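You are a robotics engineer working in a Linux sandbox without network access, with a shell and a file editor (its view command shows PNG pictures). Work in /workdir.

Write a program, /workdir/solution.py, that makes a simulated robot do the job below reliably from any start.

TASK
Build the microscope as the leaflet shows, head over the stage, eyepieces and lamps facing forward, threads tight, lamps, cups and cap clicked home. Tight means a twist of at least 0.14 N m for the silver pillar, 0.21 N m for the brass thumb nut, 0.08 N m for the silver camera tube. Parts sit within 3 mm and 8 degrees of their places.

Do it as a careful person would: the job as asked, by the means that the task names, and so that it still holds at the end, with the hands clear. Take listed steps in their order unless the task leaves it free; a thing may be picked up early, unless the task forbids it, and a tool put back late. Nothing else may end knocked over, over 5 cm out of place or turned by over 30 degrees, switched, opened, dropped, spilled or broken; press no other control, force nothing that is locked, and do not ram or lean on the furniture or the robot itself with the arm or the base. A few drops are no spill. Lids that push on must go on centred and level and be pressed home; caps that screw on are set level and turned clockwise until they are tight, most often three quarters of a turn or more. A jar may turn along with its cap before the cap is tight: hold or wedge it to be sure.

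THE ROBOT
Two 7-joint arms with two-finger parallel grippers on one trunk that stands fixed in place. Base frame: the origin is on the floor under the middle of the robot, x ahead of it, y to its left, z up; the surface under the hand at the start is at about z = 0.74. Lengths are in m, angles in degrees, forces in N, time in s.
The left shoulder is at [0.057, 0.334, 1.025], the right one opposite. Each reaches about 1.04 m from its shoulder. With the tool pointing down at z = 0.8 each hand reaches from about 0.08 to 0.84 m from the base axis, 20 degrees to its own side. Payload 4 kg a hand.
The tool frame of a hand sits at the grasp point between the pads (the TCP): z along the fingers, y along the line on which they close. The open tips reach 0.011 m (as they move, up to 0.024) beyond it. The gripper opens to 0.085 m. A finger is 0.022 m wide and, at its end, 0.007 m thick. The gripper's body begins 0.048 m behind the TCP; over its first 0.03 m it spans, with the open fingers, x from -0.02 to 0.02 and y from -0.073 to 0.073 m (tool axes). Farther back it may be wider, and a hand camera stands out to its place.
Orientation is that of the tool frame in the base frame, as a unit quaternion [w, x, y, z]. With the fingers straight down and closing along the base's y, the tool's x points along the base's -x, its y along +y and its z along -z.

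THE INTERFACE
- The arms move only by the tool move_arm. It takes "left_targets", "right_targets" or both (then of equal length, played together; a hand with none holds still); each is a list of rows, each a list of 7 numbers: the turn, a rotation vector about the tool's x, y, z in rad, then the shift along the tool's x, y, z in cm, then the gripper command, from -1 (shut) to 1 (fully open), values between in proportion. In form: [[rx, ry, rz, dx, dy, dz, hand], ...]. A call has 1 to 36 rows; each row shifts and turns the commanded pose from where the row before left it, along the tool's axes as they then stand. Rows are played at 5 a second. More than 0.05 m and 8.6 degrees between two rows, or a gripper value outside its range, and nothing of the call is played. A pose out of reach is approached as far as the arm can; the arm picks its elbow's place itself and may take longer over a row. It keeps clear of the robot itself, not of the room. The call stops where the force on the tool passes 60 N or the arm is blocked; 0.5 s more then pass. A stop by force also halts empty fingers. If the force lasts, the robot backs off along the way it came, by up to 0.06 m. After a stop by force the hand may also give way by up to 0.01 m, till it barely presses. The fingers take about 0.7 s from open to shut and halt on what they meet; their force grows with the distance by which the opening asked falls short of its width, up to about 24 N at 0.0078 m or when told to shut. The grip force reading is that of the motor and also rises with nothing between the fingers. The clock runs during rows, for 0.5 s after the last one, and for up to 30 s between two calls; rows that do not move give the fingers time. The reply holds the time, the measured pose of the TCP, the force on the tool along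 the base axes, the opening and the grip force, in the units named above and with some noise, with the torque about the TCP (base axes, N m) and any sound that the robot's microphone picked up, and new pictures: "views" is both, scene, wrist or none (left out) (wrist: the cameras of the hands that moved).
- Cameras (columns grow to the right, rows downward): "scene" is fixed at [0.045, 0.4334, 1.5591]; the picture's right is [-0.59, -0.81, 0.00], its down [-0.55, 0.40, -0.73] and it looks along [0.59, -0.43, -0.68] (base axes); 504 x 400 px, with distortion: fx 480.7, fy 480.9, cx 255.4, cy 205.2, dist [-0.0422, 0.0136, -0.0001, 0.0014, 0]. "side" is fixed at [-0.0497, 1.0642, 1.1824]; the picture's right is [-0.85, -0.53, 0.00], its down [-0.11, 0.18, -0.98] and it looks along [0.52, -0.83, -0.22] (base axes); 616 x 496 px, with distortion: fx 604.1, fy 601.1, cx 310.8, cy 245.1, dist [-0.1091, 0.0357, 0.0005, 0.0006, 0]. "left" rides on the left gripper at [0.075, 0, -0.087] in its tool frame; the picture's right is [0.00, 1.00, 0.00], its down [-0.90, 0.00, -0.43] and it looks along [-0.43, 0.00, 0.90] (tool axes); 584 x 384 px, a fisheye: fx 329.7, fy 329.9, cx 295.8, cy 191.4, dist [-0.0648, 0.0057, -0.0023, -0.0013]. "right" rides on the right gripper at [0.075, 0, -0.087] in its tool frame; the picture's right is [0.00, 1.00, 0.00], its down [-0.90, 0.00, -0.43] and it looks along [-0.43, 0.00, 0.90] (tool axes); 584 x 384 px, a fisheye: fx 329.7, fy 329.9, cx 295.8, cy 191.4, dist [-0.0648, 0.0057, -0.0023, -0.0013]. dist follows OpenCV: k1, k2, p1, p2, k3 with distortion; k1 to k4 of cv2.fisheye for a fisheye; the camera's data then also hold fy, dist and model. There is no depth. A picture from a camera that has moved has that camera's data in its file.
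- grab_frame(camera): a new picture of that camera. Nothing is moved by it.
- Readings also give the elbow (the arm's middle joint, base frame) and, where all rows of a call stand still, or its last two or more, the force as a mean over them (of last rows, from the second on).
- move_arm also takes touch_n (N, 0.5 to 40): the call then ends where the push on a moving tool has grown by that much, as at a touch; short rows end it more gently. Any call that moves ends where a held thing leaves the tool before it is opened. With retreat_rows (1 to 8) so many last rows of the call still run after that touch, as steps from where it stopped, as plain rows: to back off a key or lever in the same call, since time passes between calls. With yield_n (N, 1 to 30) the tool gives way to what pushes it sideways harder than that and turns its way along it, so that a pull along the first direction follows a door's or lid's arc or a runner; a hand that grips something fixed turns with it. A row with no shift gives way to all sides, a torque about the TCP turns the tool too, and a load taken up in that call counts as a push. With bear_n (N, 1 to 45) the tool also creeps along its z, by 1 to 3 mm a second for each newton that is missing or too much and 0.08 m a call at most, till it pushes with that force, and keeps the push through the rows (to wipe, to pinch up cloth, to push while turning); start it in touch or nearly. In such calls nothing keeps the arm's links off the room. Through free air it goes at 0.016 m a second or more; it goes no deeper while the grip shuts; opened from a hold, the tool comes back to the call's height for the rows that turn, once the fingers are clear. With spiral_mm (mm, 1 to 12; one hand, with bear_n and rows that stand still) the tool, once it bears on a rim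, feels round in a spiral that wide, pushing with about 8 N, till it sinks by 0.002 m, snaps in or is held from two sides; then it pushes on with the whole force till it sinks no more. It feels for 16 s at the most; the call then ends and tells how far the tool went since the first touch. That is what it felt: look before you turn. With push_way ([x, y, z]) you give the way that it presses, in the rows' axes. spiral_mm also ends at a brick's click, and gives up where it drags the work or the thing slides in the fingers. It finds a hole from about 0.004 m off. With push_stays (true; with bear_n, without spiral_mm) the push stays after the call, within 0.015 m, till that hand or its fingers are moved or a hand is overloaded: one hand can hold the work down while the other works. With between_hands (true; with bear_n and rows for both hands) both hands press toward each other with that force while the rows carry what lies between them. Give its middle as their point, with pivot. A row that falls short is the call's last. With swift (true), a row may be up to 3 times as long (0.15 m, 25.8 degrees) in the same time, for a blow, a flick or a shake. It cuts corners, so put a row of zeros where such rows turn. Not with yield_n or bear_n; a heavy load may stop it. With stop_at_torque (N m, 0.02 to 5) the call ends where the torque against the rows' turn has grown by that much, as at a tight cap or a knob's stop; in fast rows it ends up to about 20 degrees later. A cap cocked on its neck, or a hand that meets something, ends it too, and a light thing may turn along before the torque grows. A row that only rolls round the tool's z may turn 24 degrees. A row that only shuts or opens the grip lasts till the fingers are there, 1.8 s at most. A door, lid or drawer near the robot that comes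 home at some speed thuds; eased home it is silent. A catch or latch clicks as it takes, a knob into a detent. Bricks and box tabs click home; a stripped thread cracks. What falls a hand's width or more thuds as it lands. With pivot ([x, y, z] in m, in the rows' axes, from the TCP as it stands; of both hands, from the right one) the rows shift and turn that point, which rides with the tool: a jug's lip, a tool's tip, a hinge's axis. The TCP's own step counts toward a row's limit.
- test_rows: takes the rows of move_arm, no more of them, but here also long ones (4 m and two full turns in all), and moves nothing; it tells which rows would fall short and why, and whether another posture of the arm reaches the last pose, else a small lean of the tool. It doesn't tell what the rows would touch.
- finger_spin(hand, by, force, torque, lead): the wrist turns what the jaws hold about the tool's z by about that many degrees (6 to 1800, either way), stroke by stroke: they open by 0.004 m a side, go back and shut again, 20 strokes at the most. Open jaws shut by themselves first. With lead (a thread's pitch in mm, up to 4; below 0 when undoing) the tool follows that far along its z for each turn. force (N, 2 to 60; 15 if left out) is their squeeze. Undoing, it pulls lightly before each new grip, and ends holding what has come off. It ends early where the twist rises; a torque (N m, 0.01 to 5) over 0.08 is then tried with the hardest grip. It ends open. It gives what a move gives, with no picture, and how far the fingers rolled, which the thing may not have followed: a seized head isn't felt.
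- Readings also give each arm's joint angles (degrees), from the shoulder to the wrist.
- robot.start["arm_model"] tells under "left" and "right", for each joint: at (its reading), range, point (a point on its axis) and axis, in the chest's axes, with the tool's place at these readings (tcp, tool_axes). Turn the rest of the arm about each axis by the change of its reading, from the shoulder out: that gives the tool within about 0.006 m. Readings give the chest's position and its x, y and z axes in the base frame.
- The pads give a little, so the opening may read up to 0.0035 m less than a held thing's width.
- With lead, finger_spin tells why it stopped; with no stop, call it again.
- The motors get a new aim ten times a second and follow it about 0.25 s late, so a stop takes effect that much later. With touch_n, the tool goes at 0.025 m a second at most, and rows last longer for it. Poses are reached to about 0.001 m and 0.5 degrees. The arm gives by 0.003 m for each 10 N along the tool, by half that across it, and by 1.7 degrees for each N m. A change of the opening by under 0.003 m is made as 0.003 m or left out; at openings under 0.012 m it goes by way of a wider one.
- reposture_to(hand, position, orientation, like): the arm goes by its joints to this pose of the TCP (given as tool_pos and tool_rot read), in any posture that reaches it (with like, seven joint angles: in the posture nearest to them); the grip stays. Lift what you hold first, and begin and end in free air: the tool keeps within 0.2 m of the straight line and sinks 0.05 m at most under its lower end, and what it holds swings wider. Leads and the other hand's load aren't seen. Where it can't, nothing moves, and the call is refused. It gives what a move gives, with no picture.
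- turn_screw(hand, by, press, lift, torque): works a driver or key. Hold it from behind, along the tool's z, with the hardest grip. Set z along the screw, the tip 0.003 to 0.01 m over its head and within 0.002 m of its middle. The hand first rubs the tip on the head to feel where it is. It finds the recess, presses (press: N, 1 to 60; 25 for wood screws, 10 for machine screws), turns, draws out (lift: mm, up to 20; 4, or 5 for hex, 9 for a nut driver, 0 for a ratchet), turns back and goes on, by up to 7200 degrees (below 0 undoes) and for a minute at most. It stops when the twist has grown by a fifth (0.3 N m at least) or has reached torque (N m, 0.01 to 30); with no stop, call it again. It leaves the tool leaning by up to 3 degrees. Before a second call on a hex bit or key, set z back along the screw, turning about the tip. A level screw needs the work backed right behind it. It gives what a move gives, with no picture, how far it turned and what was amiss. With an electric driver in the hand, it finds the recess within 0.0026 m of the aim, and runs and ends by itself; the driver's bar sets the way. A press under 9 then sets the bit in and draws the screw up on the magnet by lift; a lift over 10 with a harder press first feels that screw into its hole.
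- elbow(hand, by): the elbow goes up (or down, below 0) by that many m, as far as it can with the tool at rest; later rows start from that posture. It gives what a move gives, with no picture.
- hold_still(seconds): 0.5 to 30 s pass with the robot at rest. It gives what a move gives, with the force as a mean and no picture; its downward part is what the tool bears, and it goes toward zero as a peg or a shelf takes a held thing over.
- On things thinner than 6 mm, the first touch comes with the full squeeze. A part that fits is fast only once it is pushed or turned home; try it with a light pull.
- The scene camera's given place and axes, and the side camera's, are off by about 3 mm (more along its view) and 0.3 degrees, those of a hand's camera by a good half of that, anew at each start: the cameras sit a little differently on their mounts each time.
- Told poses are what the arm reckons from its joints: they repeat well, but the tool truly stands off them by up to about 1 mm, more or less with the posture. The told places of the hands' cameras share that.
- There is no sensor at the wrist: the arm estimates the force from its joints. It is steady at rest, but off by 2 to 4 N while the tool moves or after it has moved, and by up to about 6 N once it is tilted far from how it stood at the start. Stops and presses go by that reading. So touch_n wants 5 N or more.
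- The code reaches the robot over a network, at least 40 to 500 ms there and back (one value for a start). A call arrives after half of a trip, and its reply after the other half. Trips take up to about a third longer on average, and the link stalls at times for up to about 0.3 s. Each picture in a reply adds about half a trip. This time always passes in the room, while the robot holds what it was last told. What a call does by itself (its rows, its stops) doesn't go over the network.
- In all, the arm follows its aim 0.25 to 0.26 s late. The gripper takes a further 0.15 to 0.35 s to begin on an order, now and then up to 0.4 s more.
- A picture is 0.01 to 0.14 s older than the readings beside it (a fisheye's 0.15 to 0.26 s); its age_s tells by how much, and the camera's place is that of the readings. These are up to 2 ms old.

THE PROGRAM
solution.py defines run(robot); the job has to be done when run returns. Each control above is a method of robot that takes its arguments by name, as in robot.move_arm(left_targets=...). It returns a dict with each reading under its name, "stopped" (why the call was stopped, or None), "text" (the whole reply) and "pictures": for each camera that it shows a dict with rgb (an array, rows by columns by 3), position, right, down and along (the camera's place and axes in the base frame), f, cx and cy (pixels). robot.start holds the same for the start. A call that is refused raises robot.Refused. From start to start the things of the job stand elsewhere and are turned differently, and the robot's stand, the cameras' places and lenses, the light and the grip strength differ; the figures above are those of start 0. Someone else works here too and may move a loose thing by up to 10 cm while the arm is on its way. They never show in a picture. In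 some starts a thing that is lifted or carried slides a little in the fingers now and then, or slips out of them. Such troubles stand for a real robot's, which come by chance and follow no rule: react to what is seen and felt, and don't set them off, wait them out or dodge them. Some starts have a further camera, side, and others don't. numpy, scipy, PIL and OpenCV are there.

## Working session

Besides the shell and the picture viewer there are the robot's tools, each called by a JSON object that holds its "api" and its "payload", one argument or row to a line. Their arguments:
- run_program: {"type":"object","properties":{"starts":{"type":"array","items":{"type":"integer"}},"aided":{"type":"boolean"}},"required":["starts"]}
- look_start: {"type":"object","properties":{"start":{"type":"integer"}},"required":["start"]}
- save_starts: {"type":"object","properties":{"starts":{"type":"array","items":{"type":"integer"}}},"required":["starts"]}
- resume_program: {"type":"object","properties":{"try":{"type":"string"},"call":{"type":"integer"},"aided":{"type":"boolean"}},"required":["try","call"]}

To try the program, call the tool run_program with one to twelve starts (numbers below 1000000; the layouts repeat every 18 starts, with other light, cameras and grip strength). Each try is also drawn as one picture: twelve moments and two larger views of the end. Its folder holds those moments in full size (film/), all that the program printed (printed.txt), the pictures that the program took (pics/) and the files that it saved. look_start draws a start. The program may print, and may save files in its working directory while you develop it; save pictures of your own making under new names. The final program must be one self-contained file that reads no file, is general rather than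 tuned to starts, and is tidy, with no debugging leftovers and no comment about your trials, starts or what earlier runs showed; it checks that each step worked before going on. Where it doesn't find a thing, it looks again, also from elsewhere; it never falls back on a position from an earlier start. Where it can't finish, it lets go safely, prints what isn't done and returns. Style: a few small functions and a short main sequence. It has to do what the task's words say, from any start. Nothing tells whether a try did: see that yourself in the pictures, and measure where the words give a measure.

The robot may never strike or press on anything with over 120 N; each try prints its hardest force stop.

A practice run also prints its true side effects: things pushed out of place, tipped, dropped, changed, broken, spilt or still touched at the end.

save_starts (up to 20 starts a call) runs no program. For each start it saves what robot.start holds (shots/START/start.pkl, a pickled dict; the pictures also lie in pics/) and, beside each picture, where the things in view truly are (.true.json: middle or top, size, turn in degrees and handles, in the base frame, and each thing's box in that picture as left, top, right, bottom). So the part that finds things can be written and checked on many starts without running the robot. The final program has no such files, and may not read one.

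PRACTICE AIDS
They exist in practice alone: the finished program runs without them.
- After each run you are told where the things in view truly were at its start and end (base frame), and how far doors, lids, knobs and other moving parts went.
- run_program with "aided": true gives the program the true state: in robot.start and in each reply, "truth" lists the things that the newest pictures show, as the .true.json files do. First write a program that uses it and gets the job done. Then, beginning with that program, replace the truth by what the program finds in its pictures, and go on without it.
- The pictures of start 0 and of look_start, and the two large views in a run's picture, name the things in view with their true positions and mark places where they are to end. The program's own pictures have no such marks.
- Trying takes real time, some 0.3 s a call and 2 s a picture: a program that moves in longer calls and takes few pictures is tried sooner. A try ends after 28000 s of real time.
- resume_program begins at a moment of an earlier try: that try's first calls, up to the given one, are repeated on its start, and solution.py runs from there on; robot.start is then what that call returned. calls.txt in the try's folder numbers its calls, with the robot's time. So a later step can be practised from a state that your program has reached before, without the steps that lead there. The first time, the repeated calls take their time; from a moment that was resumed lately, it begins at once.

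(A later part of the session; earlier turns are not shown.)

```bash
cd /workdir && cat src/e_plan.py src/f_find.py
```

```text
# ---------------------------------------------------------------- the bench

class Bench:
    """The robot, the room and the parts, as they are believed to stand."""

    def __init__(self, robot):
        self.robot, self.parts, self.wall = robot, [], -0.54
        self.arms = [Arm(robot, side) for side in ("right", "left")]

    def all(self, kind):
        return [part for part in self.parts if part.kind == kind]

    def one(self, kind):
        return self.all(kind)[0]

    def riding(self, bearer):
        return [part for part in self.parts if part.rides_on(bearer)]

    def free_arms(self):
        return [arm for arm in self.arms if not arm.steadies and not self.riding(arm)]

    def other(self, arm):
        return self.arms[arm is self.arms[0]]

    def scene(self, without=()):
        return TABLE_TOP + [solid for part in self.parts if part not in without for solid in part.scene()]

    def obstacles(self, arm, without=()):
        """All that an arm has to keep clear of; the other arm is at rest unless it steadies something."""
        room = [Box(UNKNOWN, (-400, 1200), (self.wall / MM, -1500), (0, 2000)),
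                Box(UNKNOWN, (1020, 1200), (-1000, 1200), (0, 2000)),
                Box(UNKNOWN, (-200, 170), (-220, 220), (0, 1150)), Box(UNKNOWN, (-200, 130), (-120, 120), (0, 1600))]
        other = self.other(arm)
        return self.scene([*without, *self.riding(arm)]) + placed(room, np.eye(4)) + other.body(not other.steadies)

    def look(self, arm):
        reply = self.robot.grab_frame(camera=arm.side)
        shot = reply["pictures"][arm.side]
        dbg_look(self, arm, shot, reply.get("truth"))  # DBG
        return Picture(shot, arm, placed(hand_shape(arm.width), arm.T) + self.other(arm).body())


# ---------------------------------------------------------------- grips

BACK = 0.05  # a hand comes to a grip, and leaves it, along its own axis over this length
ALL_ROUND = range(0, 360, 15)


@dataclass
class Grip:
    """The tool's pose in a part's frame, the part's width there, and how unwelcome the grip is."""
    T: np.ndarray
    width: float
    cost: float

    @property
    def opening(self):
        return min(self.width + 0.012, OPEN)


def pinch(point, width, beyond, tilts, turns=(0,), cost=0.0):
    """Grips round a point of a part, with the finger tips so many mm beyond it."""
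    depth = at(z=beyond - finger_reach(width * MM) / MM)
    return [Grip(at(*point, turn, tilt) @ DOWN @ depth, width * MM, cost + (tilt / 60) ** 2 + 0.3 * (tilt < 0))
            for tilt in tilts for turn in turns]


def nip(floor, width, tilts, cost=0.0):
    """Grips on a flat part, with the lowest corner of the fingers `floor` mm over its underside."""
    return [Grip(at(z=floor + 5 * np.sin(np.radians(tilt)), pitch=tilt) @ DOWN
                 @ at(6 * np.sign(tilt), 0, -finger_reach(width * MM) / MM), width * MM, cost + tilt / 15)
            for tilt in tilts]


ANY_TILT = (-45, -30, -15, 0, 15, 30, 45, 60, 75, 90)
GRIPS = {
    "base": pinch((-75, 0, 30), 42, 6, (0,), ALL_ROUND) + pinch((-75, 0, 30), 42, 3, (15,), ALL_ROUND, cost=1),
    "plate": nip(1.2, 58, (0, 10, 20)),
    "clip": pinch((0, 0, 18.5), 12.8, 9.5, (0, 15, 30, 45), ALL_ROUND),
    "pillar": pinch((0, 0, 128), 25, 13.5, ANY_TILT),
    "lamp": pinch((0, 0, 16.5), 22, 9, (45, 60, 70), ALL_ROUND)
    + pinch((17, 0, 80), 17.6, 15, (-30, -15, 0, 15, 30), (0, 180), cost=4),
    "sleeve": pinch((0, 0, 80), 34, 12, ANY_TILT),
    "ring": nip(-2, 40, (0, 10, 20, 30)) + nip(0.7, 40, (0, 10), cost=3),
    "focus arm": pinch((52, 0, 25), 70, 14, (*ANY_TILT, 105, 120), (0, 180)),
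    "washer": nip(-2.5, 34, (0, 10, 20, 30)) + nip(0.5, 34, (0, 10), cost=3),
    "nut": nip(2.5, 31.4, (0, 15, 30, 45)),
    "cap": nip(2.5, 15.8, (0, 15, 30, 45)),
    "head": pinch((0, 0, 104), 56, 11.5, (-5, 0, 5), (90, 270))
    + [grip for s in BOTH for grip in pinch((0, 18 * s, 97), 56, 13, (75, 82), (90 * s,), cost=2)]
    + pinch((0, 0, 62), 62, 12, (75,), ALL_ROUND, cost=3) + pinch((0, 0, 66), 62, 12, (82, 90), ALL_ROUND, cost=3),
    "tube": pinch((0, 0, 36), 29, 12, ANY_TILT),
    "camera": pinch((0, 0, 39), 43.6, 11, ANY_TILT),
    "eyepiece": pinch((0, 0, 39), 28.8, 10, ANY_TILT),
    "cup": nip(3, 36, (0, 15, 30, 45, 55)),
}
HEAD_HOLDS = [grip for s in BOTH for grip in pinch((0, 34 * s, 100), 56, 13, (75, 90), (90 * s,))
              + pinch((0, 34 * s, 100), 56, 13, (-75, -90), (-90 * s,))]
RING_HOLDS = pinch((115, 0, 11), 69, 8, (-30, -15, 0, 15, 30), (0, 180))
# By these round stretches (from, to and width in mm) a part is taken when it has fallen over.
STRETCHES = {"clip": (15.3, 22, 12.8), "pillar": (60, 95, 25), "lamp": (0, 26, 22), "sleeve": (30, 95, 34),
             "nut": (3, 14, 31.4), "cap": (0, 13, 15.8), "head": (52, 90, 62), "tube": (10, 48, 29),
             "camera": (23, 52, 43.6), "eyepiece": (20, 44, 28.8), "cup": (0, 15.7, 36)}
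ROUND = {"plate", "pillar", "sleeve", "ring", "washer", "nut", "cap", "tube", "camera", "eyepiece", "cup"}


def alike(kind, T):
    """Poses in which a part fills the same space as at T."""
    turns = [0] if kind not in ROUND else ALL_ROUND if abs(T[2, 2]) > 0.7 else [0, 180]
    return np.array([T @ pose(yaw=turn) for turn in turns])


def grips_for(part):
    """The grips to try on a part; on one that has fallen over, all that come from above with level fingers."""
    if part.tilt() < 30 or part.kind not in STRETCHES:
        return GRIPS[part.kind]
    (low, high, width), outline = STRETCHES[part.kind], skin(SHAPES[part.kind], 0.003)
    floor, reach, grips = apply(part.T, outline)[:, 2].min(), finger_reach(width * MM), []
    level = np.degrees(np.arctan2(part.T[2, 1], part.T[2, 0])) * (part.kind not in ROUND)
    for z, beyond in itertools.product(np.linspace(low, high, 5), (-2, 0.5, 3, 6, 10)):
        for grip in pinch((0, 0, z), width, beyond, range(-150, 151, 15), (level, level + 180)):
            tool, (x, _, depth) = part.T @ grip.T, apply(inv(grip.T), np.outer(np.arange(low, high), UP) * MM).T
            padded = np.arange(low, high)[(abs(x) < 0.011) & (depth < reach - 0.001) & (depth > reach - 0.03)]
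            corner = apply(tool, [[s * 0.011, 0, reach] for s in BOTH])[:, 2].min()
            if len(padded) >= 4 and tool[2, 2] < -0.4 and corner > floor + 0.0005:
                cost = 12 / len(padded) + abs(padded.mean() - outline[:, 2].mean() / MM) / 25 + 2 / (3 + beyond)
                grips.append(Grip(grip.T, grip.width, cost))
    return grips + GRIPS[part.kind]


@functools.cache
def hand_patches(width_mm):
    """The surface of the hand, less the ends of the fingers, which may come close to things."""
    solids = hand_shape(width_mm * MM)
    points = np.vstack([skin(solids[:1] + solids[6:], 0.008), skin(solids[1:6], 0.018)])
    points[:, 2] = np.minimum(points[:, 2], finger_reach(width_mm * MM) - 0.003)
    return patches(points)


@functools.cache
def part_patches(kind):
    return patches(skin(SHAPES[kind], 0.012))


def link_room(scene, joints):
    """How far the upper arm's end, the forearm and the wrist stay from the scene in each posture."""
    shares = np.linspace(0, 1, 6)[:, None]
    points = [joints[:, a, None] * (1 - shares) + joints[:, b, None] * shares for a, b in ((3, 5), (5, 6))]
    return clearance(scene, np.concatenate(points, 1), LINK)


def crowding(room, least, ample):
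    """The cost of passing near things: nothing with ample room, forbidden with less than the least."""
    return np.where(room < least, np.inf, np.maximum(1 - room / ample, 0) ** 2)


def rate(arm, scene, stations, opening):
    """What it costs an arm to take its hand through each row of stations (rows x poses)."""
    wrist_up = (stations @ pose(z=-0.14))[..., 2, 3] > TABLE + 0.04
    cost = np.where(((arm.span(stations) < SPAN) & wrist_up).all(1), 0.0, np.inf)
    left = np.flatnonzero(cost == 0)
    if len(left):
        lead = arm.within_reach(glide(arm.rest, stations[left, 0], np.linspace(0.1, 0.9, 8)))
        q, joints, strain = (v[:, 8:] for v in arm.follow(arm.rest_joints, np.concatenate([lead, stations[left]], 1)))
        room = link_room(scene, joints.reshape(-1, 7, 3)).reshape(len(left), -1)
        cost[left] = np.where(strain.max(1) < 1, 3 * strain.max(1), np.inf) + 5 * crowding(room, 0.008, 0.03).max(1)
        cost[left] += 0.5 * (q[..., :3:2] ** 2).sum(2).max(1)
        left = np.flatnonzero(np.isfinite(cost))
    if len(left):
        room = room_left(scene, stations[left].reshape(-1, 4, 4), hand_patches(round(opening / MM)))
        cost[left] += 0.3 * crowding(room, 0.002, 0.015).reshape(len(left), -1).sum(1)
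    return cost


def rate_grips(arm, scene, grips, poses, lift):
    """The cost of each grip on a part at each of the poses, if the part is to come or go by the vector `lift`."""
    cost = np.full((len(grips), len(poses)), np.inf)
    for opening in {grip.opening for grip in grips}:
        rows = [k for k, grip in enumerate(grips) if grip.opening == opening]
        tools = np.concatenate([poses @ grips[k].T for k in rows])
        stations = np.stack([tools @ pose(z=-BACK), tools, shifted(tools, lift)], 1)
        cost[rows] = rate(arm, scene, stations, opening).reshape(len(rows), -1)
    return cost


def fitting(kind, grips):
    """The cost of each grip, with that of the fingers coming near the part's own edges."""
    part = placed(SHAPES[kind], np.eye(4))
    rooms = [room_left(part, np.array([grip.T @ pose(z=-back) for back in (0, 0.015, 0.03)]),
                       hand_patches(round(grip.opening / MM))).min() for grip in grips]
    return np.array([grip.cost for grip in grips]) + 2 * crowding(np.array(rooms), 0.0, 0.006)


@dataclass(order=True)
class Plan:
    """Which arm takes a part by which grip, and the part's poses to go with it at the start and at the goal."""
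    cost: float
    arm: Arm = field(compare=False)
    grip: Grip = field(compare=False)
    start: np.ndarray = field(compare=False)
    goal: np.ndarray = field(compare=False)


def plan_grip(bench, part, grips, goals=None, lift=0.0 * UP, arms=None):
    """The best way to grip a part and, if goals are given, to bring it to one of them from `lift` away."""
    starts, plans = alike(part.kind, part.T), []
    for arm in arms or bench.free_arms():
        scene = bench.obstacles(arm, [part])
        taking = rate_grips(arm, scene, grips, starts, (0.0 if goals is None else 0.025) * UP)
        good = np.flatnonzero(np.isfinite(taking.min(1)))
        if len(good):
            chosen = [grips[k] for k in good]
            giving = np.zeros((len(good), 1)) if goals is None else rate_grips(arm, scene, chosen, goals, lift)
            cost = fitting(part.kind, chosen) + taking[good].min(1) + giving.min(1)
            k = cost.argmin()
            goal = None if goals is None else goals[giving[k].argmin()]
            plans.append(Plan(cost[k], arm, chosen[k], starts[taking[good[k]].argmin()], goal))
    return min((plan for plan in plans if np.isfinite(plan.cost)), default=None)


# ---------------------------------------------------------------- ways through free air

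def detours(arm, goal):
    """Lists of stops on the way to a goal, from the straight way to wide ones."""
    def over(T, z):
        return arm.within_reach(shifted(T, max(z - T[2, 3], 0) * UP))
    yield [goal]
    for z in (0.9, 0.96, 1.02, 1.08, 1.14):
        if z > min(arm.T[2, 3], goal[2, 3]):
            yield [over(arm.T, z), over(goal, z), goal]
    chance = np.random.default_rng(0)
    for _ in range(40):
        z = chance.uniform(0.9, 1.15)
        first, last = (over(T @ pose(z=-chance.uniform(0, 0.08)), chance.uniform(0.75, z)) for T in (arm.T, goal))
        middle = glide(first, np.array([last, arm.rest]), [chance.uniform()])[chance.integers(2), 0]
        yield [first, over(shifted(middle, chance.normal(0, 0.06, 3)), z), last, goal]


def risk(arm, scene, sets, way):
    """By how much a way overtaxes the arm or comes too near to things; at most 1 for a good way."""
    poses = np.concatenate([arm.T[None], way])
    _, joints, strain = (v[0] for v in arm.follow(arm.q, poses[None]))
    gone = np.r_[0, np.cumsum(gap(poses[1:], poses[:-1]))]
    worst = (strain / np.maximum(1, strain[0] * 1.2 - 5 * gone)).max()
    for room in (room_left(scene, poses, sets), link_room(scene, joints)[:, None]):
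        wanted = np.minimum(room[0] - 0.002 + 0.2 * gone[:, None], room[-1] - 0.002 + 0.2 * (gone[-1] - gone)[:, None])
        worst = max(worst, 1 + (np.minimum(wanted, 0.025) - room).max() / 0.01)
    return worst


def find_way(bench, arm, goal):
    """The first good way to a goal, or else the least risky one, as its risk and its legs."""
    scene, sets, ways = bench.obstacles(arm), hand_patches(round(max(arm.width, arm.opening) / MM)), []
    for part in bench.riding(arm):
        sets = np.vstack([sets, apply(inv(arm.T) @ part.T, part_patches(part.kind))])
    for stops in detours(arm, goal):
        ends = list(zip([arm.T] + stops, stops))
        turning = np.argmax([norm(turn_of(inv(A) @ B)) for A, B in ends])
        for long_way in (False, True):
            legs = [steps(A, B, long_way=long_way and k == turning) for k, (A, B) in enumerate(ends)]
            legs = [arm.within_reach(leg) for leg, (A, B) in zip(legs, ends) if not np.allclose(A, B, atol=0.002)]
            ways.append((risk(arm, scene, sets, np.concatenate(legs + [goal[None]])), legs))
            if ways[-1][0] <= 1:
                return ways[-1]
    return min(ways, key=lambda way: way[0])


def travel(bench, arm, goal):
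    """Takes a hand, with what it holds, through free air to a pose; an idle other hand makes way first."""
    other = bench.other(arm)
    if goal is not arm.rest and not other.steadies and gap(other.T, other.rest) > 0.01:
        travel(bench, other, other.rest)
    danger, legs = find_way(bench, arm, goal)
    dbg(f"   way {arm.side[0]} risk {danger:.2f} legs {[len(leg) for leg in legs]}", dbg_way(bench, arm, legs, goal)) if danger > 1 else 0  # DBG
    if danger > 3:
        raise Trouble(f"the {arm.side} arm finds no free way")
    for leg in legs:
        arm.sweep(leg)
    arm.go(goal)


# ---------------------------------------------------------------- finding the parts

KIT = ["head", "focus arm", "foot", "sleeve", "camera", "nut", "eyepiece", "eyepiece", "cup", "cup", "tube", "cap"]
BORNE = {"tray": ON_TRAY, "foot": [("pillar", at(z=8))]}
TABLE_AREA = np.array([[0.28, -0.7], [1.0, 0.66]])
# The agreement with a picture at which a part counts as seen; shiny and grey parts have faint edges.
PLAIN = collections.defaultdict(lambda: 0.17, base=0.3, pillar=0.1, tube=0.12, cup=0.12, washer=0.14, cap=0.14)


def overview(bench):
    """Pictures of the whole table from both hands."""
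    height, pictures = max([1.0] + [part.T[2, 3] + 0.18 for part in bench.parts if part.built_in]), []
    for arm in bench.free_arms():
        arm.opening, side = 0.0, np.sign(arm.shoulder[1])
        for x, y, tilt in ((0.45, 0.4, 0), (0.53, 0.4, 15), (0.7, 0.4, 25), (0.7, 0.13, 25), (0.53, 0.13, 15), (0.45, 0.13, 0)):
            travel(bench, arm, arm.within_reach(pose(x, side * y, height, 180, tilt) @ DOWN))
            pictures.append(bench.look(arm))
    return pictures


def close_look(bench, point, arms, turns=ALL_ROUND):
    """A picture of a point from near by."""
    aims = np.array([pose(*point, turn, tilt) @ DOWN @ pose(z=-back)
                     for back in (0.1, 0.16, 0.22) for tilt in (0, 20, 40) for turn in turns])
    costs = [rate(arm, bench.obstacles(arm), aims[:, None], 0.0) + 0.5 * (np.arange(len(aims)) // len(turns)) for arm in arms]
    which, k = np.unravel_index(np.argmin(costs), np.shape(costs))
    if np.isinf(costs[which][k]):
        return []
    arms[which].opening = 0.0
    travel(bench, arms[which], aims[k])
    return [bench.look(arms[which])]


def look_around(bench, point):
    """Pictures of a point from up to three sides."""
    return [picture for first in (60, 150, 240) for picture in close_look(bench, point, bench.free_arms(), range(first, first + 75, 15))]


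def on_table(part, shift=5.0, turn=5.0):
    """The freedom of a part that rests on the table."""
    return part, pose(*part.T[:3, 3]), freedom((shift, shift, 0), (0, 0, turn))


def best_of(bench, pictures, part, candidates, play=freedom((5, 5, 0), (0, 0, 5))):
    """Fits a part from each candidate pose and leaves it where it agrees best; returns that agreement."""
    group, results = bench.riding(part), []
    around, outline = bench.scene(group), part_patches(part.kind).reshape(-1, 3)
    for T in candidates:
        part.put(T, part.parent)
        near = sorted((p for p in pictures if p.shows(apply(T, outline)).mean() > 0.12), key=lambda p: norm(p.eye - T[:3, 3]))
        free = [(part, T if part.built_in else pose(*apply(T, outline.mean(0))), play)]
        results.append((fit(near[:4], group, around, free, reaches=(10, 5)) if near else 0.0, part.T))
    agreement, T = max(results, key=lambda result: result[0])
    part.put(T, part.parent)
    dbg(f"   {part.kind} {T[:3, 3].round(3)} {yaw_of(T):.0f} tilt {angle(T[:3, 2], UP):.0f}", np.round(sorted(r[0] for r in results)[::-1][:3], 2))  # DBG
    return agreement


def spot(bench, pictures, kind):
    """Finds a part of the kit, with what it bears, and adds it to the bench; returns the pictures without it."""
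    part = Part(kind, pose(0.6, 0, TABLE))
    group = [part] + [Part(name, part.T @ place, part) for name, place in BORNE.get(kind, [])]
    bench.parts += group
    if kind == "leaflet":
        best_of(bench, pictures, part, search(pictures, group, (0.78, -0.35), (0.93, 0.35), [0], count=10))
        candidates = [part.T @ pose(y=y) for y in np.arange(-0.3, 0.3, 0.02)]
    else:
        candidates = search(pictures, group, *TABLE_AREA, [0] if kind in ROUND | {"foot"} else ALL_ROUND)
    best_of(bench, pictures, part, candidates)
    return [picture.blanked([solid for member in group for solid in member.scene()]) for picture in pictures]


def calibrate(bench, pictures, reaches):
    """Fits all that is known, and the way the cameras sit on the hands, to the pictures."""
    parts = [part for part in bench.parts if part.kind != "leaflet"]
    free = [on_table(part, 3, 2) for part in parts if part.parent is None]
    agreement = fit(pictures, parts, bench.scene(parts), free, bench.arms, reaches)
    dbg(f"calibrate {agreement:.2f}", *[dbg_off(np.eye(4), arm.mount) + ' ;' for arm in bench.arms])  # DBG


def survey(bench):
    """Finds the parts of the kit and the leaflet, and calibrates the cameras on them."""
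    bench.parts = []
    pictures = overview(bench)
    unexplained = spot(bench, spot(bench, pictures, "base"), "tray")
    calibrate(bench, pictures, (12, 6, 3))
    for kind in KIT + ["leaflet"]:
        unexplained = spot(bench, unexplained, kind)
    bench.wall = min([bench.wall] + [part.T[1, 3] - 0.13 for part in bench.parts])
    for arm in bench.arms[::-1]:
        for turns in (range(75, 135, 15), range(240, 300, 15)):
            pictures += close_look(bench, apply(bench.one("base").T, [0, 0, 0.022]), [arm], turns)
    calibrate(bench, pictures, (7, 3))
    bench.one("base").built_in = True


def sight(bench, pictures, part):
    """Fits a part, and all that it stands on, to new pictures; returns which of them is missing, if any."""
    root, firm = part.root(), part.built_in and any(arm.steadies for arm in bench.arms)
    group = bench.riding(root)
    free = [on_table(root, *(1, 0.3) if firm else (2, 1) if root.built_in else (4, 3))]
    free += [(other, other.T, freedom(np.array([0.6, 0.6, 0]) * (other.kind == "head"), (0, 0, 3)))
             for other in group if other is not root and other.kind not in ROUND and not firm]
    before = part.T  # DBG
    whole = fit(pictures, group, bench.scene(group), free, reaches=(12, 6, 3))
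    if not part.built_in:
        fit(pictures, [part], bench.scene([part]), [on_table(part, 1, 2)])
    place = part.place
    own = fit(pictures[-1:], [part], bench.scene([part]), [on_table(part, 0.5, 0)], reaches=(3,))
    part.place = place
    dbg(f"   sight[{len(DBG['looks']) - 1}] {part.kind} {whole:.2f} {own:.2f} :", dbg_off(before, part.T))  # DBG
    return root if whole < (0.22 if root.built_in else 0.11) else part if own < PLAIN[part.kind] else None


@functools.cache
def resting_poses(kind):
    """The poses in which a part can rest on a level surface at the origin, from upright to upside down."""
    if kind not in STRETCHES and kind != "focus arm":
        return [np.eye(4)]
    points = skin(SHAPES[kind], 0.002)
    hull, poses = ConvexHull(points), []
    rocking = np.array([(pose(yaw=turn) @ pose(pitch=2))[:3, 2] for turn in ([0, 180] if kind in ROUND else ALL_ROUND)])
    for down in sorted(hull.equations[:, :3], key=lambda down: down[2]):
        down = np.r_[norm(down[:2]), 0, down[2]] if kind in ROUND else down
        T = nudge(np.r_[0, 0, 0, unit(np.cross(down, -UP) + [0, 1e-9, 0]) * np.radians(angle(down, -UP))])
        corners = apply(T, points[hull.vertices] - points.mean(0))
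        stable = (corners @ rocking.T).min(0).max() < corners[:, 2].min()
        if stable and all(angle(T[2, :3], other[2, :3]) > 12 for other in poses):
            poses.append(shifted(T, -apply(T, points)[:, 2].min() * UP))
    return poses


def places_to_try(bench, pictures, part, area):
    """Likely poses of a part in an area, resting in any way on the table, on the tray or on the base."""
    group, candidates, grounds = bench.riding(part), [], [(area, TABLE_TOP)]
    for bearer in (bench.one("tray"), bench.one("base")) if len(group) == 1 and part.kind != "base" else ():
        board = SHAPES[bearer.kind][0]
        corners = apply(bearer.T, skin([board]))[:, :2]
        shared = np.array([np.maximum(corners.min(0), area[0]), np.minimum(corners.max(0), area[1])])
        grounds += [(shared, surface(TABLE + board.high[2], board.colour))] * int((shared[0] < shared[1]).all())
    for (where, ground), rest in itertools.product(grounds, resting_poses(part.kind)):
        part.put(pose(0.6, 0, ground[0][1][2, 3]) @ rest, None)
        turns = [0] if part.kind in ROUND | {"foot"} and abs(rest[2, 2]) > 0.99 else ALL_ROUND
        candidates += list(search(pictures, group, *where, turns, 2, ground))
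    return candidates


def find_again(bench, part):
    """Looks for a part near its last place and then all over the table; tells whether it had stayed in place."""
    dbg("find_again", part.kind, part.T[:3, 3].round(3), dbg_times())  # DBG
    last, parent, group, pictures, sure = part.T, part.parent, bench.riding(part), [], max(PLAIN[part.kind], 0.2)
    others = [solid for other in bench.parts if other not in group and other.kind not in ("base", "tray")
              and not part.rides_on(other) for solid in other.scene()]
    for area in (last[:2, 3] + [[-0.17], [0.17]], TABLE_AREA):
        pictures += overview(bench) if area is TABLE_AREA else look_around(bench, last[:3, 3] + 0.1 * UP)
        unexplained = [picture.blanked(others) for picture in pictures]
        candidates = [last] + part.likely + places_to_try(bench, unexplained, part, area)
        if best_of(bench, unexplained, part, candidates) > 0.7 * sure:
            near = look_around(bench, apply(part.T, part_patches(part.kind).mean((0, 1))))
            if settle(bench, near or pictures, part) > sure:
                stayed = gap(part.T, last) < 0.005 and angle(part.T[:3, 2], last[:3, 2]) < 15
                part.put(last if stayed and parent else part.T, parent if stayed else None)
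                part.built_in, part.in_doubt = part.built_in and part.parent is parent, False
                return bool(stayed)
        part.put(last, parent)
    raise Trouble(f"the {part.kind} is nowhere to be seen")


def settle(bench, pictures, part):
    """Works out from close pictures how a part rests, or how it leans on something; returns the agreement."""
    middle = apply(part.T, part_patches(part.kind).mean((0, 1)))
    candidates = [part.T] + places_to_try(bench, pictures, part, middle[:2] + [[-0.04], [0.04]])
    resting, T = best_of(bench, pictures, part, candidates), part.T
    if len(bench.riding(part)) == 1 and part.kind != "base":
        raised = [shifted(T, z * UP) for z in (0, 0.004, 0.008)]
        leaning = best_of(bench, pictures, part, raised, freedom((3, 3, 4), (10, 10, 5)))
        if leaning > 1.15 * resting + 0.03:
            return leaning
    part.put(T, None)
    return resting
```

```bash
cd /workdir && cat src/0_dbg.py lg.sh sm.py dev.py fake.py par.sh; ls; nproc
```

```text
import pickle, time, traceback
DBG = dict(clock=0, looks=[], truth=None)
def dbg(*a):
    with open('log.txt', 'a') as f: print(f"{DBG['clock']:.0f}", *a, file=f)
def dbg_reply(arm, r):
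    DBG['clock'] = r['clock']; DBG['last'] = r
    extra = [l[:110] for l in r['text'].split('\n') if not l.startswith(('left_', 'right_', 'clock', 'chest', 'strokes', 'fingers rolled')) and 'joints allow' not in l and 'hardest press' not in l and 'stops so far' not in l and 'out of reach, approached as far as the arm can: row 1' not in l and not l.startswith('truth') and 'changed by as much' not in l and l.strip()]
    if extra: dbg('   !', arm.side[0], *extra)
DBG_NAMES={'microscope base':'base','black stage plate':'plate','stage clip':'clip','blue spacer sleeve':'sleeve','red thrust ring':'ring','focus arm':'focus arm','steel washer':'washer','microscope head':'head','green eyepiece camera':'camera','eyepiece':'eyepiece','spot lamp':'lamp','silver pillar':'pillar','brass thumb nut':'nut'}
def dbg_truth(bench, truth):
    for t in truth or []:
        kind = DBG_NAMES.get(t['name'])
        if not bench.all(kind): continue
        pts = part_patches(kind).reshape(-1, 3); mid = (pts.min(0) + pts.max(0)) / 2
        part = min(bench.all(kind), key=lambda p: norm(apply(p.T, mid) - t['centre']))
        d = np.r_[(t['centre'] - apply(part.T, mid)) / MM, t.get('tilt', 0) - angle(part.T[:3, 2], UP), 0 if kind in ROUND else wrap(t['yaw'] - 90 - yaw_of(part.T))]
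        d[2] += 3 * (kind == 'base')
        if (abs(d - getattr(part, 'dbg_d', 0)) > (2.5 if part.parent in bench.arms or part.built_in else 4)).any():
            part.dbg_d = d; dbg(f"   TRUTH[{len(DBG['looks'])}]", kind, 'held' if part.parent in bench.arms else 'in' if part.built_in else 'loose', d.round().astype(int))
def dbg_look(bench, arm, shot, truth):
    other = bench.other(arm); dbg_truth(bench, truth)
    DBG['looks'].append(dict(truth=truth, clock=DBG['clock'], side=arm.side, T=arm.T, q=arm.q, width=arm.width, mount=arm.mount, oT=other.T, oq=other.q, owidth=other.width, shot={k: v for k, v in shot.items() if k != 'rgb'},
        parts=[(p.kind, p.T, bench.parts.index(p.parent) if p.parent in bench.parts else getattr(p.parent, 'side', None), p.built_in) for p in bench.parts]))
def dbg_save(bench):
    pickle.dump(DBG['looks'], open('looks.pkl', 'wb'))
    r = bench.robot.grab_frame(camera='scene'); pickle.dump(r.get('truth'), open('end.pkl', 'wb')); dbg_truth(bench, r.get('truth'))
def dbg_off(A, B):
    D = inv(A) @ B
    return ' '.join(f'{v:.1f}' for v in D[:3, 3] / MM) + ' | ' + ' '.join(f'{v:.1f}' for v in np.degrees(turn_of(D)))
DBG_T0 = time.time()
def dbg_times(): return f"(wall {time.time() - DBG_T0:.0f} cpu {time.process_time():.0f})"
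def dbg_way(bench, arm, legs, goal):
    scene, sets = bench.obstacles(arm), hand_patches(round(max(arm.width, arm.opening) / MM))
    for part in bench.riding(arm): sets = np.vstack([sets, apply(inv(arm.T) @ part.T, part_patches(part.kind))])
    poses = np.concatenate([arm.T[None], *legs, goal[None]]); _, j, s = (v[0] for v in arm.follow(arm.q, poses[None]))
    r, l = room_left(scene, poses, sets).min(1) / MM, link_room(scene, j) / MM
    return f"hand {r[0]:.0f}/{r.min():.0f}@{r.argmin()}/{r[-1]:.0f} link {l[0]:.0f}/{l.min():.0f}@{l.argmin()}/{l[-1]:.0f} strain {s.max():.1f}"
DROP = []
RESCUE = 0.5
def dbg_drop(arm, part):
    if part.kind in DROP and not getattr(part, 'dbg_dropped', 0):
        part.dbg_dropped = 1; r = np.random.default_rng(int(DBG['clock'] * 10))
        h = r.uniform(0.015, 0.04); dbg('DROP', part.kind, round(h / MM + 25))
        lean = r.uniform(0, 28 if part.kind in STRETCHES else 12); a = r.uniform(0, 360); P = pose(*part.T[:3, 3]) @ pose(yaw=a)
        arm.go(shifted(arm.T, h * UP))
        arm.play(steps(arm.T, arm.within_reach(shifted(P @ pose(pitch=lean) @ inv(P) @ shifted(arm.T, -h * UP), h * UP))))
        held, arm.held_width, arm.opening = arm.held_width, 0, min(arm.width + 0.02, OPEN)
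        arm.play([arm.T] * 3); arm.play([arm.T @ pose(z=-0.02)])
        arm.held_width, arm.opening = held, 0
        arm.play([arm.T]); arm.play([arm.T] * 3)
def dbg_rescue(bench, seats):
    r = np.random.default_rng(int(abs(sum(bench.robot.start['left_tool_pos'])) * 1e4) + int(DBG['clock'] * 10))
    if r.uniform() >= RESCUE or not hasattr(bench.robot, 'grab_frame'): return False
    def stand_up(bench, part):
        if not getattr(part, 'dbg_dropped', 0): set_aside(bench, part)
        for _ in range(4):
            set_aside(bench, part)
            if part.tilt() < 30: return
        raise Trouble('still lying')
    for k in r.permutation([0, 1, 3, 4, 6, 7, 8, 10, 11, 12, 13, 14, 15, 17]):
        seat = seats[k]; DROP[:] = [seat.part.kind]; dbg('RESCUE', seat.part.kind, dbg_times())
        if DBG['clock'] > 1900: break
        try:
            insist(bench, build_in, seats, seat) if k in (0, 1, 4) else insist(bench, stand_up, seat.part)
            dbg('RESCUED', seat.part.kind)
        except Trouble:
            dbg('LOST', seat.part.kind); seat.part.in_doubt = False
            with contextlib.suppress(Trouble): empty_hands(bench)
        except Exception: dbg(traceback.format_exc()); break
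    return True
#!/bin/bash
# lg.sh RUN START [from-regex]
f=/workdir/runs/$(printf %03d $1)_start$2/log.txt
grep -v -E '^\s+(File|~|\^)|Traceback' $f | sed -n "/${3:-draw near}/,\$p" | sed 's/  */ /g; s/\[ /[/g; s/ \]/]/g; s/-0\.0 /0 /g; s/ 0\.0/ 0/g' | cut -c1-170
import sys,glob,re
# sm.py RUN [starts] : anomalies only
run=int(sys.argv[1]); dirs=[f'runs/{run:03d}_start{s}' for s in sys.argv[2:]] or sorted(glob.glob(f'runs/{run:03d}_start*'))
def num(s): return [float(x) for x in re.findall(r'-?\d+\.?\d*',s)]
for d in dirs:
    print('==',d.split('start')[1]); step=''; out=[]; nfind=0
    for l in open(d+'/log.txt'):
        l=re.sub(r'\(wall.*','',l)
        l=re.sub(r'\s+',' ',l.strip()).replace('[ ','[').replace(' ]',']').replace('-0.0','0').replace(' 0.0 ',' 0 '); t,_,r=l.partition(' ')
        if r.startswith('STEP'): step=r[5:].split(' (')[0]; continue
        keep=r.startswith(('TROUBLE','SLID','find_again','set aside','DONE','DROP','RESCUE','LOST','SURVEYED','draw near','aligned','head ')) and not r.startswith('head [') or 'Error' in l
        if r.startswith('TRUTH'): keep=True; r=r[5:]
        if r.startswith('!') and 'hardest' not in r[:14] and 'since the first' not in r and 'snap' not in r and 'touch' not in r and 'torque asked' not in r and 'spiral' not in r and 'bore on' not in r and 'felt' not in r: keep=True
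        if r.startswith('way') and num(r)[0]>1.6: keep=True
        if r.startswith(('seated','tight')):
            v=num(r); keep=max(abs(v[0]),abs(v[1]))>1.5 or (abs(v[2])>2.2 and not(r.startswith('seated') and step in('pillar','nut','tube')))
        if r.startswith('sight'):
            v=num(r.split(']')[1]); keep=v[1]<0.2 or v[0]<0.3; r=r.split(' :')[0]
        if nfind and re.match(r'[a-z ]+ \[.*tilt',r): keep=True
        nfind+=r.startswith('find_again')
        if keep:
            s=f'{step}: {r[:110]}'
            if out and out[-1][1]==s: out[-1][2]+=1
            else: out.append([t,s,1])
    for t,s,n in out[:int(__import__("os").environ.get("N",28))]: print(t,s,f'x{n}'*(n>1))
import re,pickle,time,types,glob,sys,geo
exec(''.join(open(f).read() for f in sorted(glob.glob('/workdir/src/[0a-z]_*.py'))))
def dbg(*a): print(*a)
np.set_printoptions(precision=2,suppress=True,linewidth=220)
NAMES={'microscope base':'base','black stage plate':'plate','stage clip':'clip','blue spacer sleeve':'sleeve','red thrust ring':'ring','focus arm':'focus arm','steel washer':'washer','microscope head':'head','green eyepiece camera':'camera','eyepiece':'eyepiece','spot lamp':'lamp','silver pillar':'pillar','brass thumb nut':'nut'}
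STARTS=[0,1,2,3,5,6,7,8,10,12,14,16]
def truth_parts(truth):
    out=[]
    for t in truth:
        k=NAMES.get(t['name'])
        if k in (None,'plate','clip','washer','lamp'): continue
        T=pose(*t['centre'][:2],TABLE,t['yaw']-90)
        if k=='ring':
            tray=Part('tray',T); out+=[tray]+[Part(n,T@p,tray) for n,p in ON_TRAY]
        elif k=='pillar': foot=Part('foot',T); out+=[foot,Part(k,T@at(z=8),foot)]
        else: out.append(Part(k,T@at({'focus arm':-64.5,'head':-8}.get(k,0))))
    return out
def dataset(st,use_tool=False):
    log=pickle.load(open(f'/workdir/runs/019_start{st}/log.pkl','rb')); R=types.SimpleNamespace(start=geo.start(st))
    arms={s:Arm(R,s) for s in ('left','right')}; pics=[]
    for l in log:
        A=arms[l['side']]; O=arms['left' if l['side']=='right' else 'right']
        A.T,A.q=l['T'],l['q']; O.T,O.q=O.rest,O.rest_joints
        p=Picture(l['pic'],A,placed(hand_shape(OPEN),A.T)+O.body()); p.raw=l['pic']['rgb']
        if use_tool: p.told=A.T@LENS_PLACE
        pics.append(p)
    import json
    truth=json.load(open(f'/workdir/shots/{st}/pics/000_scene.true.json'))['things']
    for l in log:
        for t in l['truth']:
            if not any(t['name']==u['name'] and norm(np.subtract(t['centre'],u['centre']))<0.005 for u in truth): truth.append(t)
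    return arms,pics,truth_parts(truth)
def overlay(p,parts,around=None,k=2,crop=None,raw=None):
    im=np.nan_to_num(p.rgb,nan=0) if raw is None else raw
    im=cv2.resize((255*(im/255.)**0.7).astype(np.uint8)[:,:,::-1],None,fx=k,fy=k,interpolation=cv2.INTER_CUBIC)
    scene=(around or TABLE_TOP)+[s for q in parts for s in q.scene()]
    for q in parts:
        e=Edges(p,q,scene,3); o,m=e.match(np.zeros(len(e.points)),0.8)
        for uv,mm in zip(p.project(e.points),m):
            u,v=np.round((uv+.5)*k-.5).astype(int); cv2.circle(im,(int(u),int(v)),1 if k>2 else 0,(0,255,0) if mm>0.5 else (0,255,255) if mm>0.2 else (0,0,255),-1)
    if crop is not None:
        c,r=crop; u,v=np.round(p.project(np.array([c]))[0]*k).astype(int); r=int(r*k); im=cv2.copyMakeBorder(im,r,r,r,r,0); u=np.clip(u,0,584*k); v=np.clip(v,0,384*k); im=im[v:v+2*r,u:u+2*r]
    return im
def sheet(ims,cols,out='v/a.png'):
    ims=list(ims)
    while len(ims)%cols: ims.append(ims[0]*0)
    cv2.imwrite(out,np.vstack([np.hstack(ims[i:i+cols]) for i in range(0,len(ims),cols)]))
class Fake: Refused=KeyError
def looks_of(run,st):
    d=f'/workdir/runs/{run:03d}_start{st}'; L=pickle.load(open(d+'/looks.pkl','rb'))
    fs=[f for f in sorted(glob.glob(d+'/pics/*.png'),key=lambda f:int(f.split('/')[-1].split('_')[0])) if '/000_' not in f and 'scene' not in f.split('/')[-1]]
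    assert len(fs)==len(L),(len(fs),len(L))
    for l,f in zip(L,fs): l['file']=f
    return L
def bench_of(st,l):
    R=Fake(); R.start=geo.start(st%18); b=Bench(R); arms={a.side:a for a in b.arms}
    A=arms[l['side']]; O=b.other(A); A.T,A.q,A.width,A.mount=l['T'],l['q'],l['width'],l['mount']; O.T,O.q,O.width=l['oT'],l['oq'],l['owidth']
    b.parts=[Part(k,T) for k,T,_,_ in l['parts']]
    for p,(k,T,par,built) in zip(b.parts,l['parts']):
        p.built_in=built
        if par is not None: p.put(T,arms[par] if isinstance(par,str) else b.parts[par])
    for p,(k,T,par,built) in zip(b.parts,l['parts']): p.put(T,p.parent)
    b.wall=min([b.wall]+[p.T[1,3]-0.13 for p in b.parts])
    return b,A
def picture_of(b,l):
    A=[a for a in b.arms if a.side==l['side']][0]; O=b.other(A); keep=(A.T,A.q,A.width,O.T,O.q,O.width)
    A.T,A.q,A.width=l['T'],l['q'],l['width']; O.T,O.q,O.width=l['oT'],l['oq'],l['owidth']
    raw=cv2.imread(l['file'])[:,:,::-1].copy()
    p=Picture(dict(l['shot'],rgb=raw),A,placed(hand_shape(A.width),A.T)+O.body()); p.raw=raw
    A.T,A.q,A.width,O.T,O.q,O.width=keep
    return p
# kinematic dry run: fake.py SOURCE...   (SOURCE = layout number with v/found, or run:start)
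import dev; from dev import *
G=dev.__dict__
class Robot:
    class Refused(Exception): pass
    def __init__(s,st):
        s.start=geo.start(st%18); s.arms={k:Arm(s,k) for k in('left','right')}; s.cmd={k:a.T for k,a in s.arms.items()}; s.hold={k:0 for k in s.arms}; s.clock=0; s.click=False; s.spun=0; s.calls=0
    def reply(s,text='',**k):
        r=dict(clock=s.clock,text=text,stopped=None,**k); s.calls+=1
        for n,a in s.arms.items():
            x,y,z,w=Rotation.from_matrix(a.T[:3,:3]).as_quat()
            r.update({n+'_tool_rot':[w,x,y,z],n+'_tool_pos':a.T[:3,3],n+'_joint angles':np.degrees(a.q),n+'_gripper_width':a.width,n+'_contact_force':[0,0,0]})
        return r
    def move_arm(s,left_targets=None,right_targets=None,**o):
        n='left' if left_targets else 'right'; a=s.arms[n]; rows=np.array(left_targets or right_targets); P=[]
        assert norm(rows[:,:3]).max()<np.radians(8.6) and norm(rows[:,3:6]).max()<5,rows
        for r in rows: s.cmd[n]=s.cmd[n]@nudge(np.r_[r[3:6]/100,r[:3]]); P.append(s.cmd[n])
        q,j,strain=(v[0] for v in a.follow(a.q,np.array(P)[None],elbow_up=False)); a.q=q[-1]; a.T=s.cmd[n]; s.clock+=len(rows)/5+.7
        if strain.max()>2.5: G['dbg'](f'   STRAIN {n} {strain.max():.1f}',np.degrees(q[strain.argmax()]).round())
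        if (j[:,3,1]<s.bench.wall+0.07).any(): G['dbg'](f'   ELBOW {j[:,3,1].min():.2f} wall {s.bench.wall:.2f}')
        want=(rows[-1,6]+1)/2*OPEN; a.width=max(want,s.hold[n]) if want==0 else want
        if want: s.hold[n]=0
        t='heard: snap' if s.click else ''; s.click=False
        return s.reply(t)
    def elbow(s,hand,by):
        a=s.arms[hand]; a.q=a.follow(a.q,np.array([[a.T]*12]))[0][0,-1]; s.clock+=2; return s.reply()
    def hold_still(s,seconds): return s.reply()
    def finger_spin(s,**k):
        s.spun+=1; s.clock+=60; return s.reply('torque asked',**{'fingers rolled':0 if s.spun%4==0 else 720})
def layout(src):
    if ':' in src:
        run,st=map(int,src.split(':')); L=pickle.load(open(f'runs/{run:03d}_start{st}/looks.pkl','rb')); l=L[16]; P=[Part(k,T) for k,T,_,_ in l['parts']]
        for p,(k,T,par,_) in zip(P,l['parts']):
            if par is not None: p.put(T,P[par])
        return st,P
    st=int(src); P=[Part(k,T) for k,T in pickle.load(open(f'v/found{st}.pkl','rb'))[1]]; one=lambda k:next(p for p in P if p.kind==k)
    if not 0.82<one('leaflet').T[0,3]<0.86: one('leaflet').put(pose(0.845,one('base').T[1,3],TABLE),None)
    for p in P:
        if p.kind in('plate','ring','washer','clip','lamp'): p.put(p.T,one('tray'))
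        if p.kind=='pillar': p.put(p.T,one('foot'))
    return st,P
real={k:G[k] for k in('close_in','press_home','tighten','build_in','travel')}
def dry(src,before=None,verbose=False):
    st,P=layout(src); R=Robot(st); out=[]; t0=time.process_time(); step=['']
    def dbg_(*a):
        s=' '.join(map(str,a)).strip()
        if s.startswith('STEP'): step[0]=s.split(' (')[0][5:]
        if verbose: print(s)
        if s.startswith(('TROUBLE','set aside','STRAIN','ELBOW','Traceback')) or s.startswith('way') and float(s.split()[3])>2.1: out.append(f'{step[0]}: {s[-400:]}')
    def survey_(b):
        b.parts=P; b.wall=min([b.wall]+[p.T[1,3]-0.13 for p in P]); b.one('base').built_in=True; R.bench=b
    def close_in_(plan,part): real['close_in'](plan,part); R.hold[plan.arm.side]=plan.grip.width
    def press_(seat,heard): R.click=True; real['press_home'](seat,heard)
    def build_(b,seats,seat):
        if before: before(b,seat)
        real['build_in'](b,seats,seat)
    def best_(b,pics,part,c,play=None): return 1.0
    G.update(dbg=dbg_,survey=survey_,close_in=close_in_,press_home=press_,build_in=build_,sight=lambda *a:None,fit=lambda *a,**k:1.0,follow_slide=lambda *a:None,best_of=best_,dbg_save=lambda b:None,find_again=lambda b,p:setattr(p,'in_doubt',False) or True,print=lambda *a:out.append(a[0][:150]))
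    Bench.look=lambda s,a:None
    G['run'](R); del G['print']
    o=[]
    for s in out:
        if s not in o: o.append(s)
    print(f'== {src} clock {R.clock:.0f} calls {R.calls} cpu {time.process_time()-t0:.0f} |',' | '.join(o),flush=True); return R
if __name__=='__main__':
    for s in sys.argv[1:]: dry(s,verbose=bool(__import__('os').environ.get('V')))
#!/bin/bash
export OMP_NUM_THREADS=1 OPENBLAS_NUM_THREADS=1
python3 $1 $2 > v/o1.txt 2>&1 & python3 $1 $3 > v/o2.txt 2>&1; wait; cat v/o1.txt v/o2.txt
build.sh
dev.py
e1.py
e10.py
e11.py
e12.py
e13.py
e2.py
e3.py
e4.py
e5.py
e6.py
e7.py
e8.py
e9.py
fake.py
fitted.pkl
geo.py
lg.sh
lib0.py
lib1.py
meas.py
mk.sh
mont.py
old_geom.py
par.sh
pics
rs.py
runs
shots
sm.py
solution.py
src
src_026
st.py
start0
t1.py
t10.py
t11.py
t12.py
t13.py
t14.py
t15.py
t16.py
t17.py
t18.py
t19.py
t2.py
t20.py
t21.py
t22.py
t23.py
t24.py
t25.py
t26.py
t27.py
t3.py
t4.py
t5.py
t6.py
t7.py
t8.py
t9.py
v
vw.py
2
```

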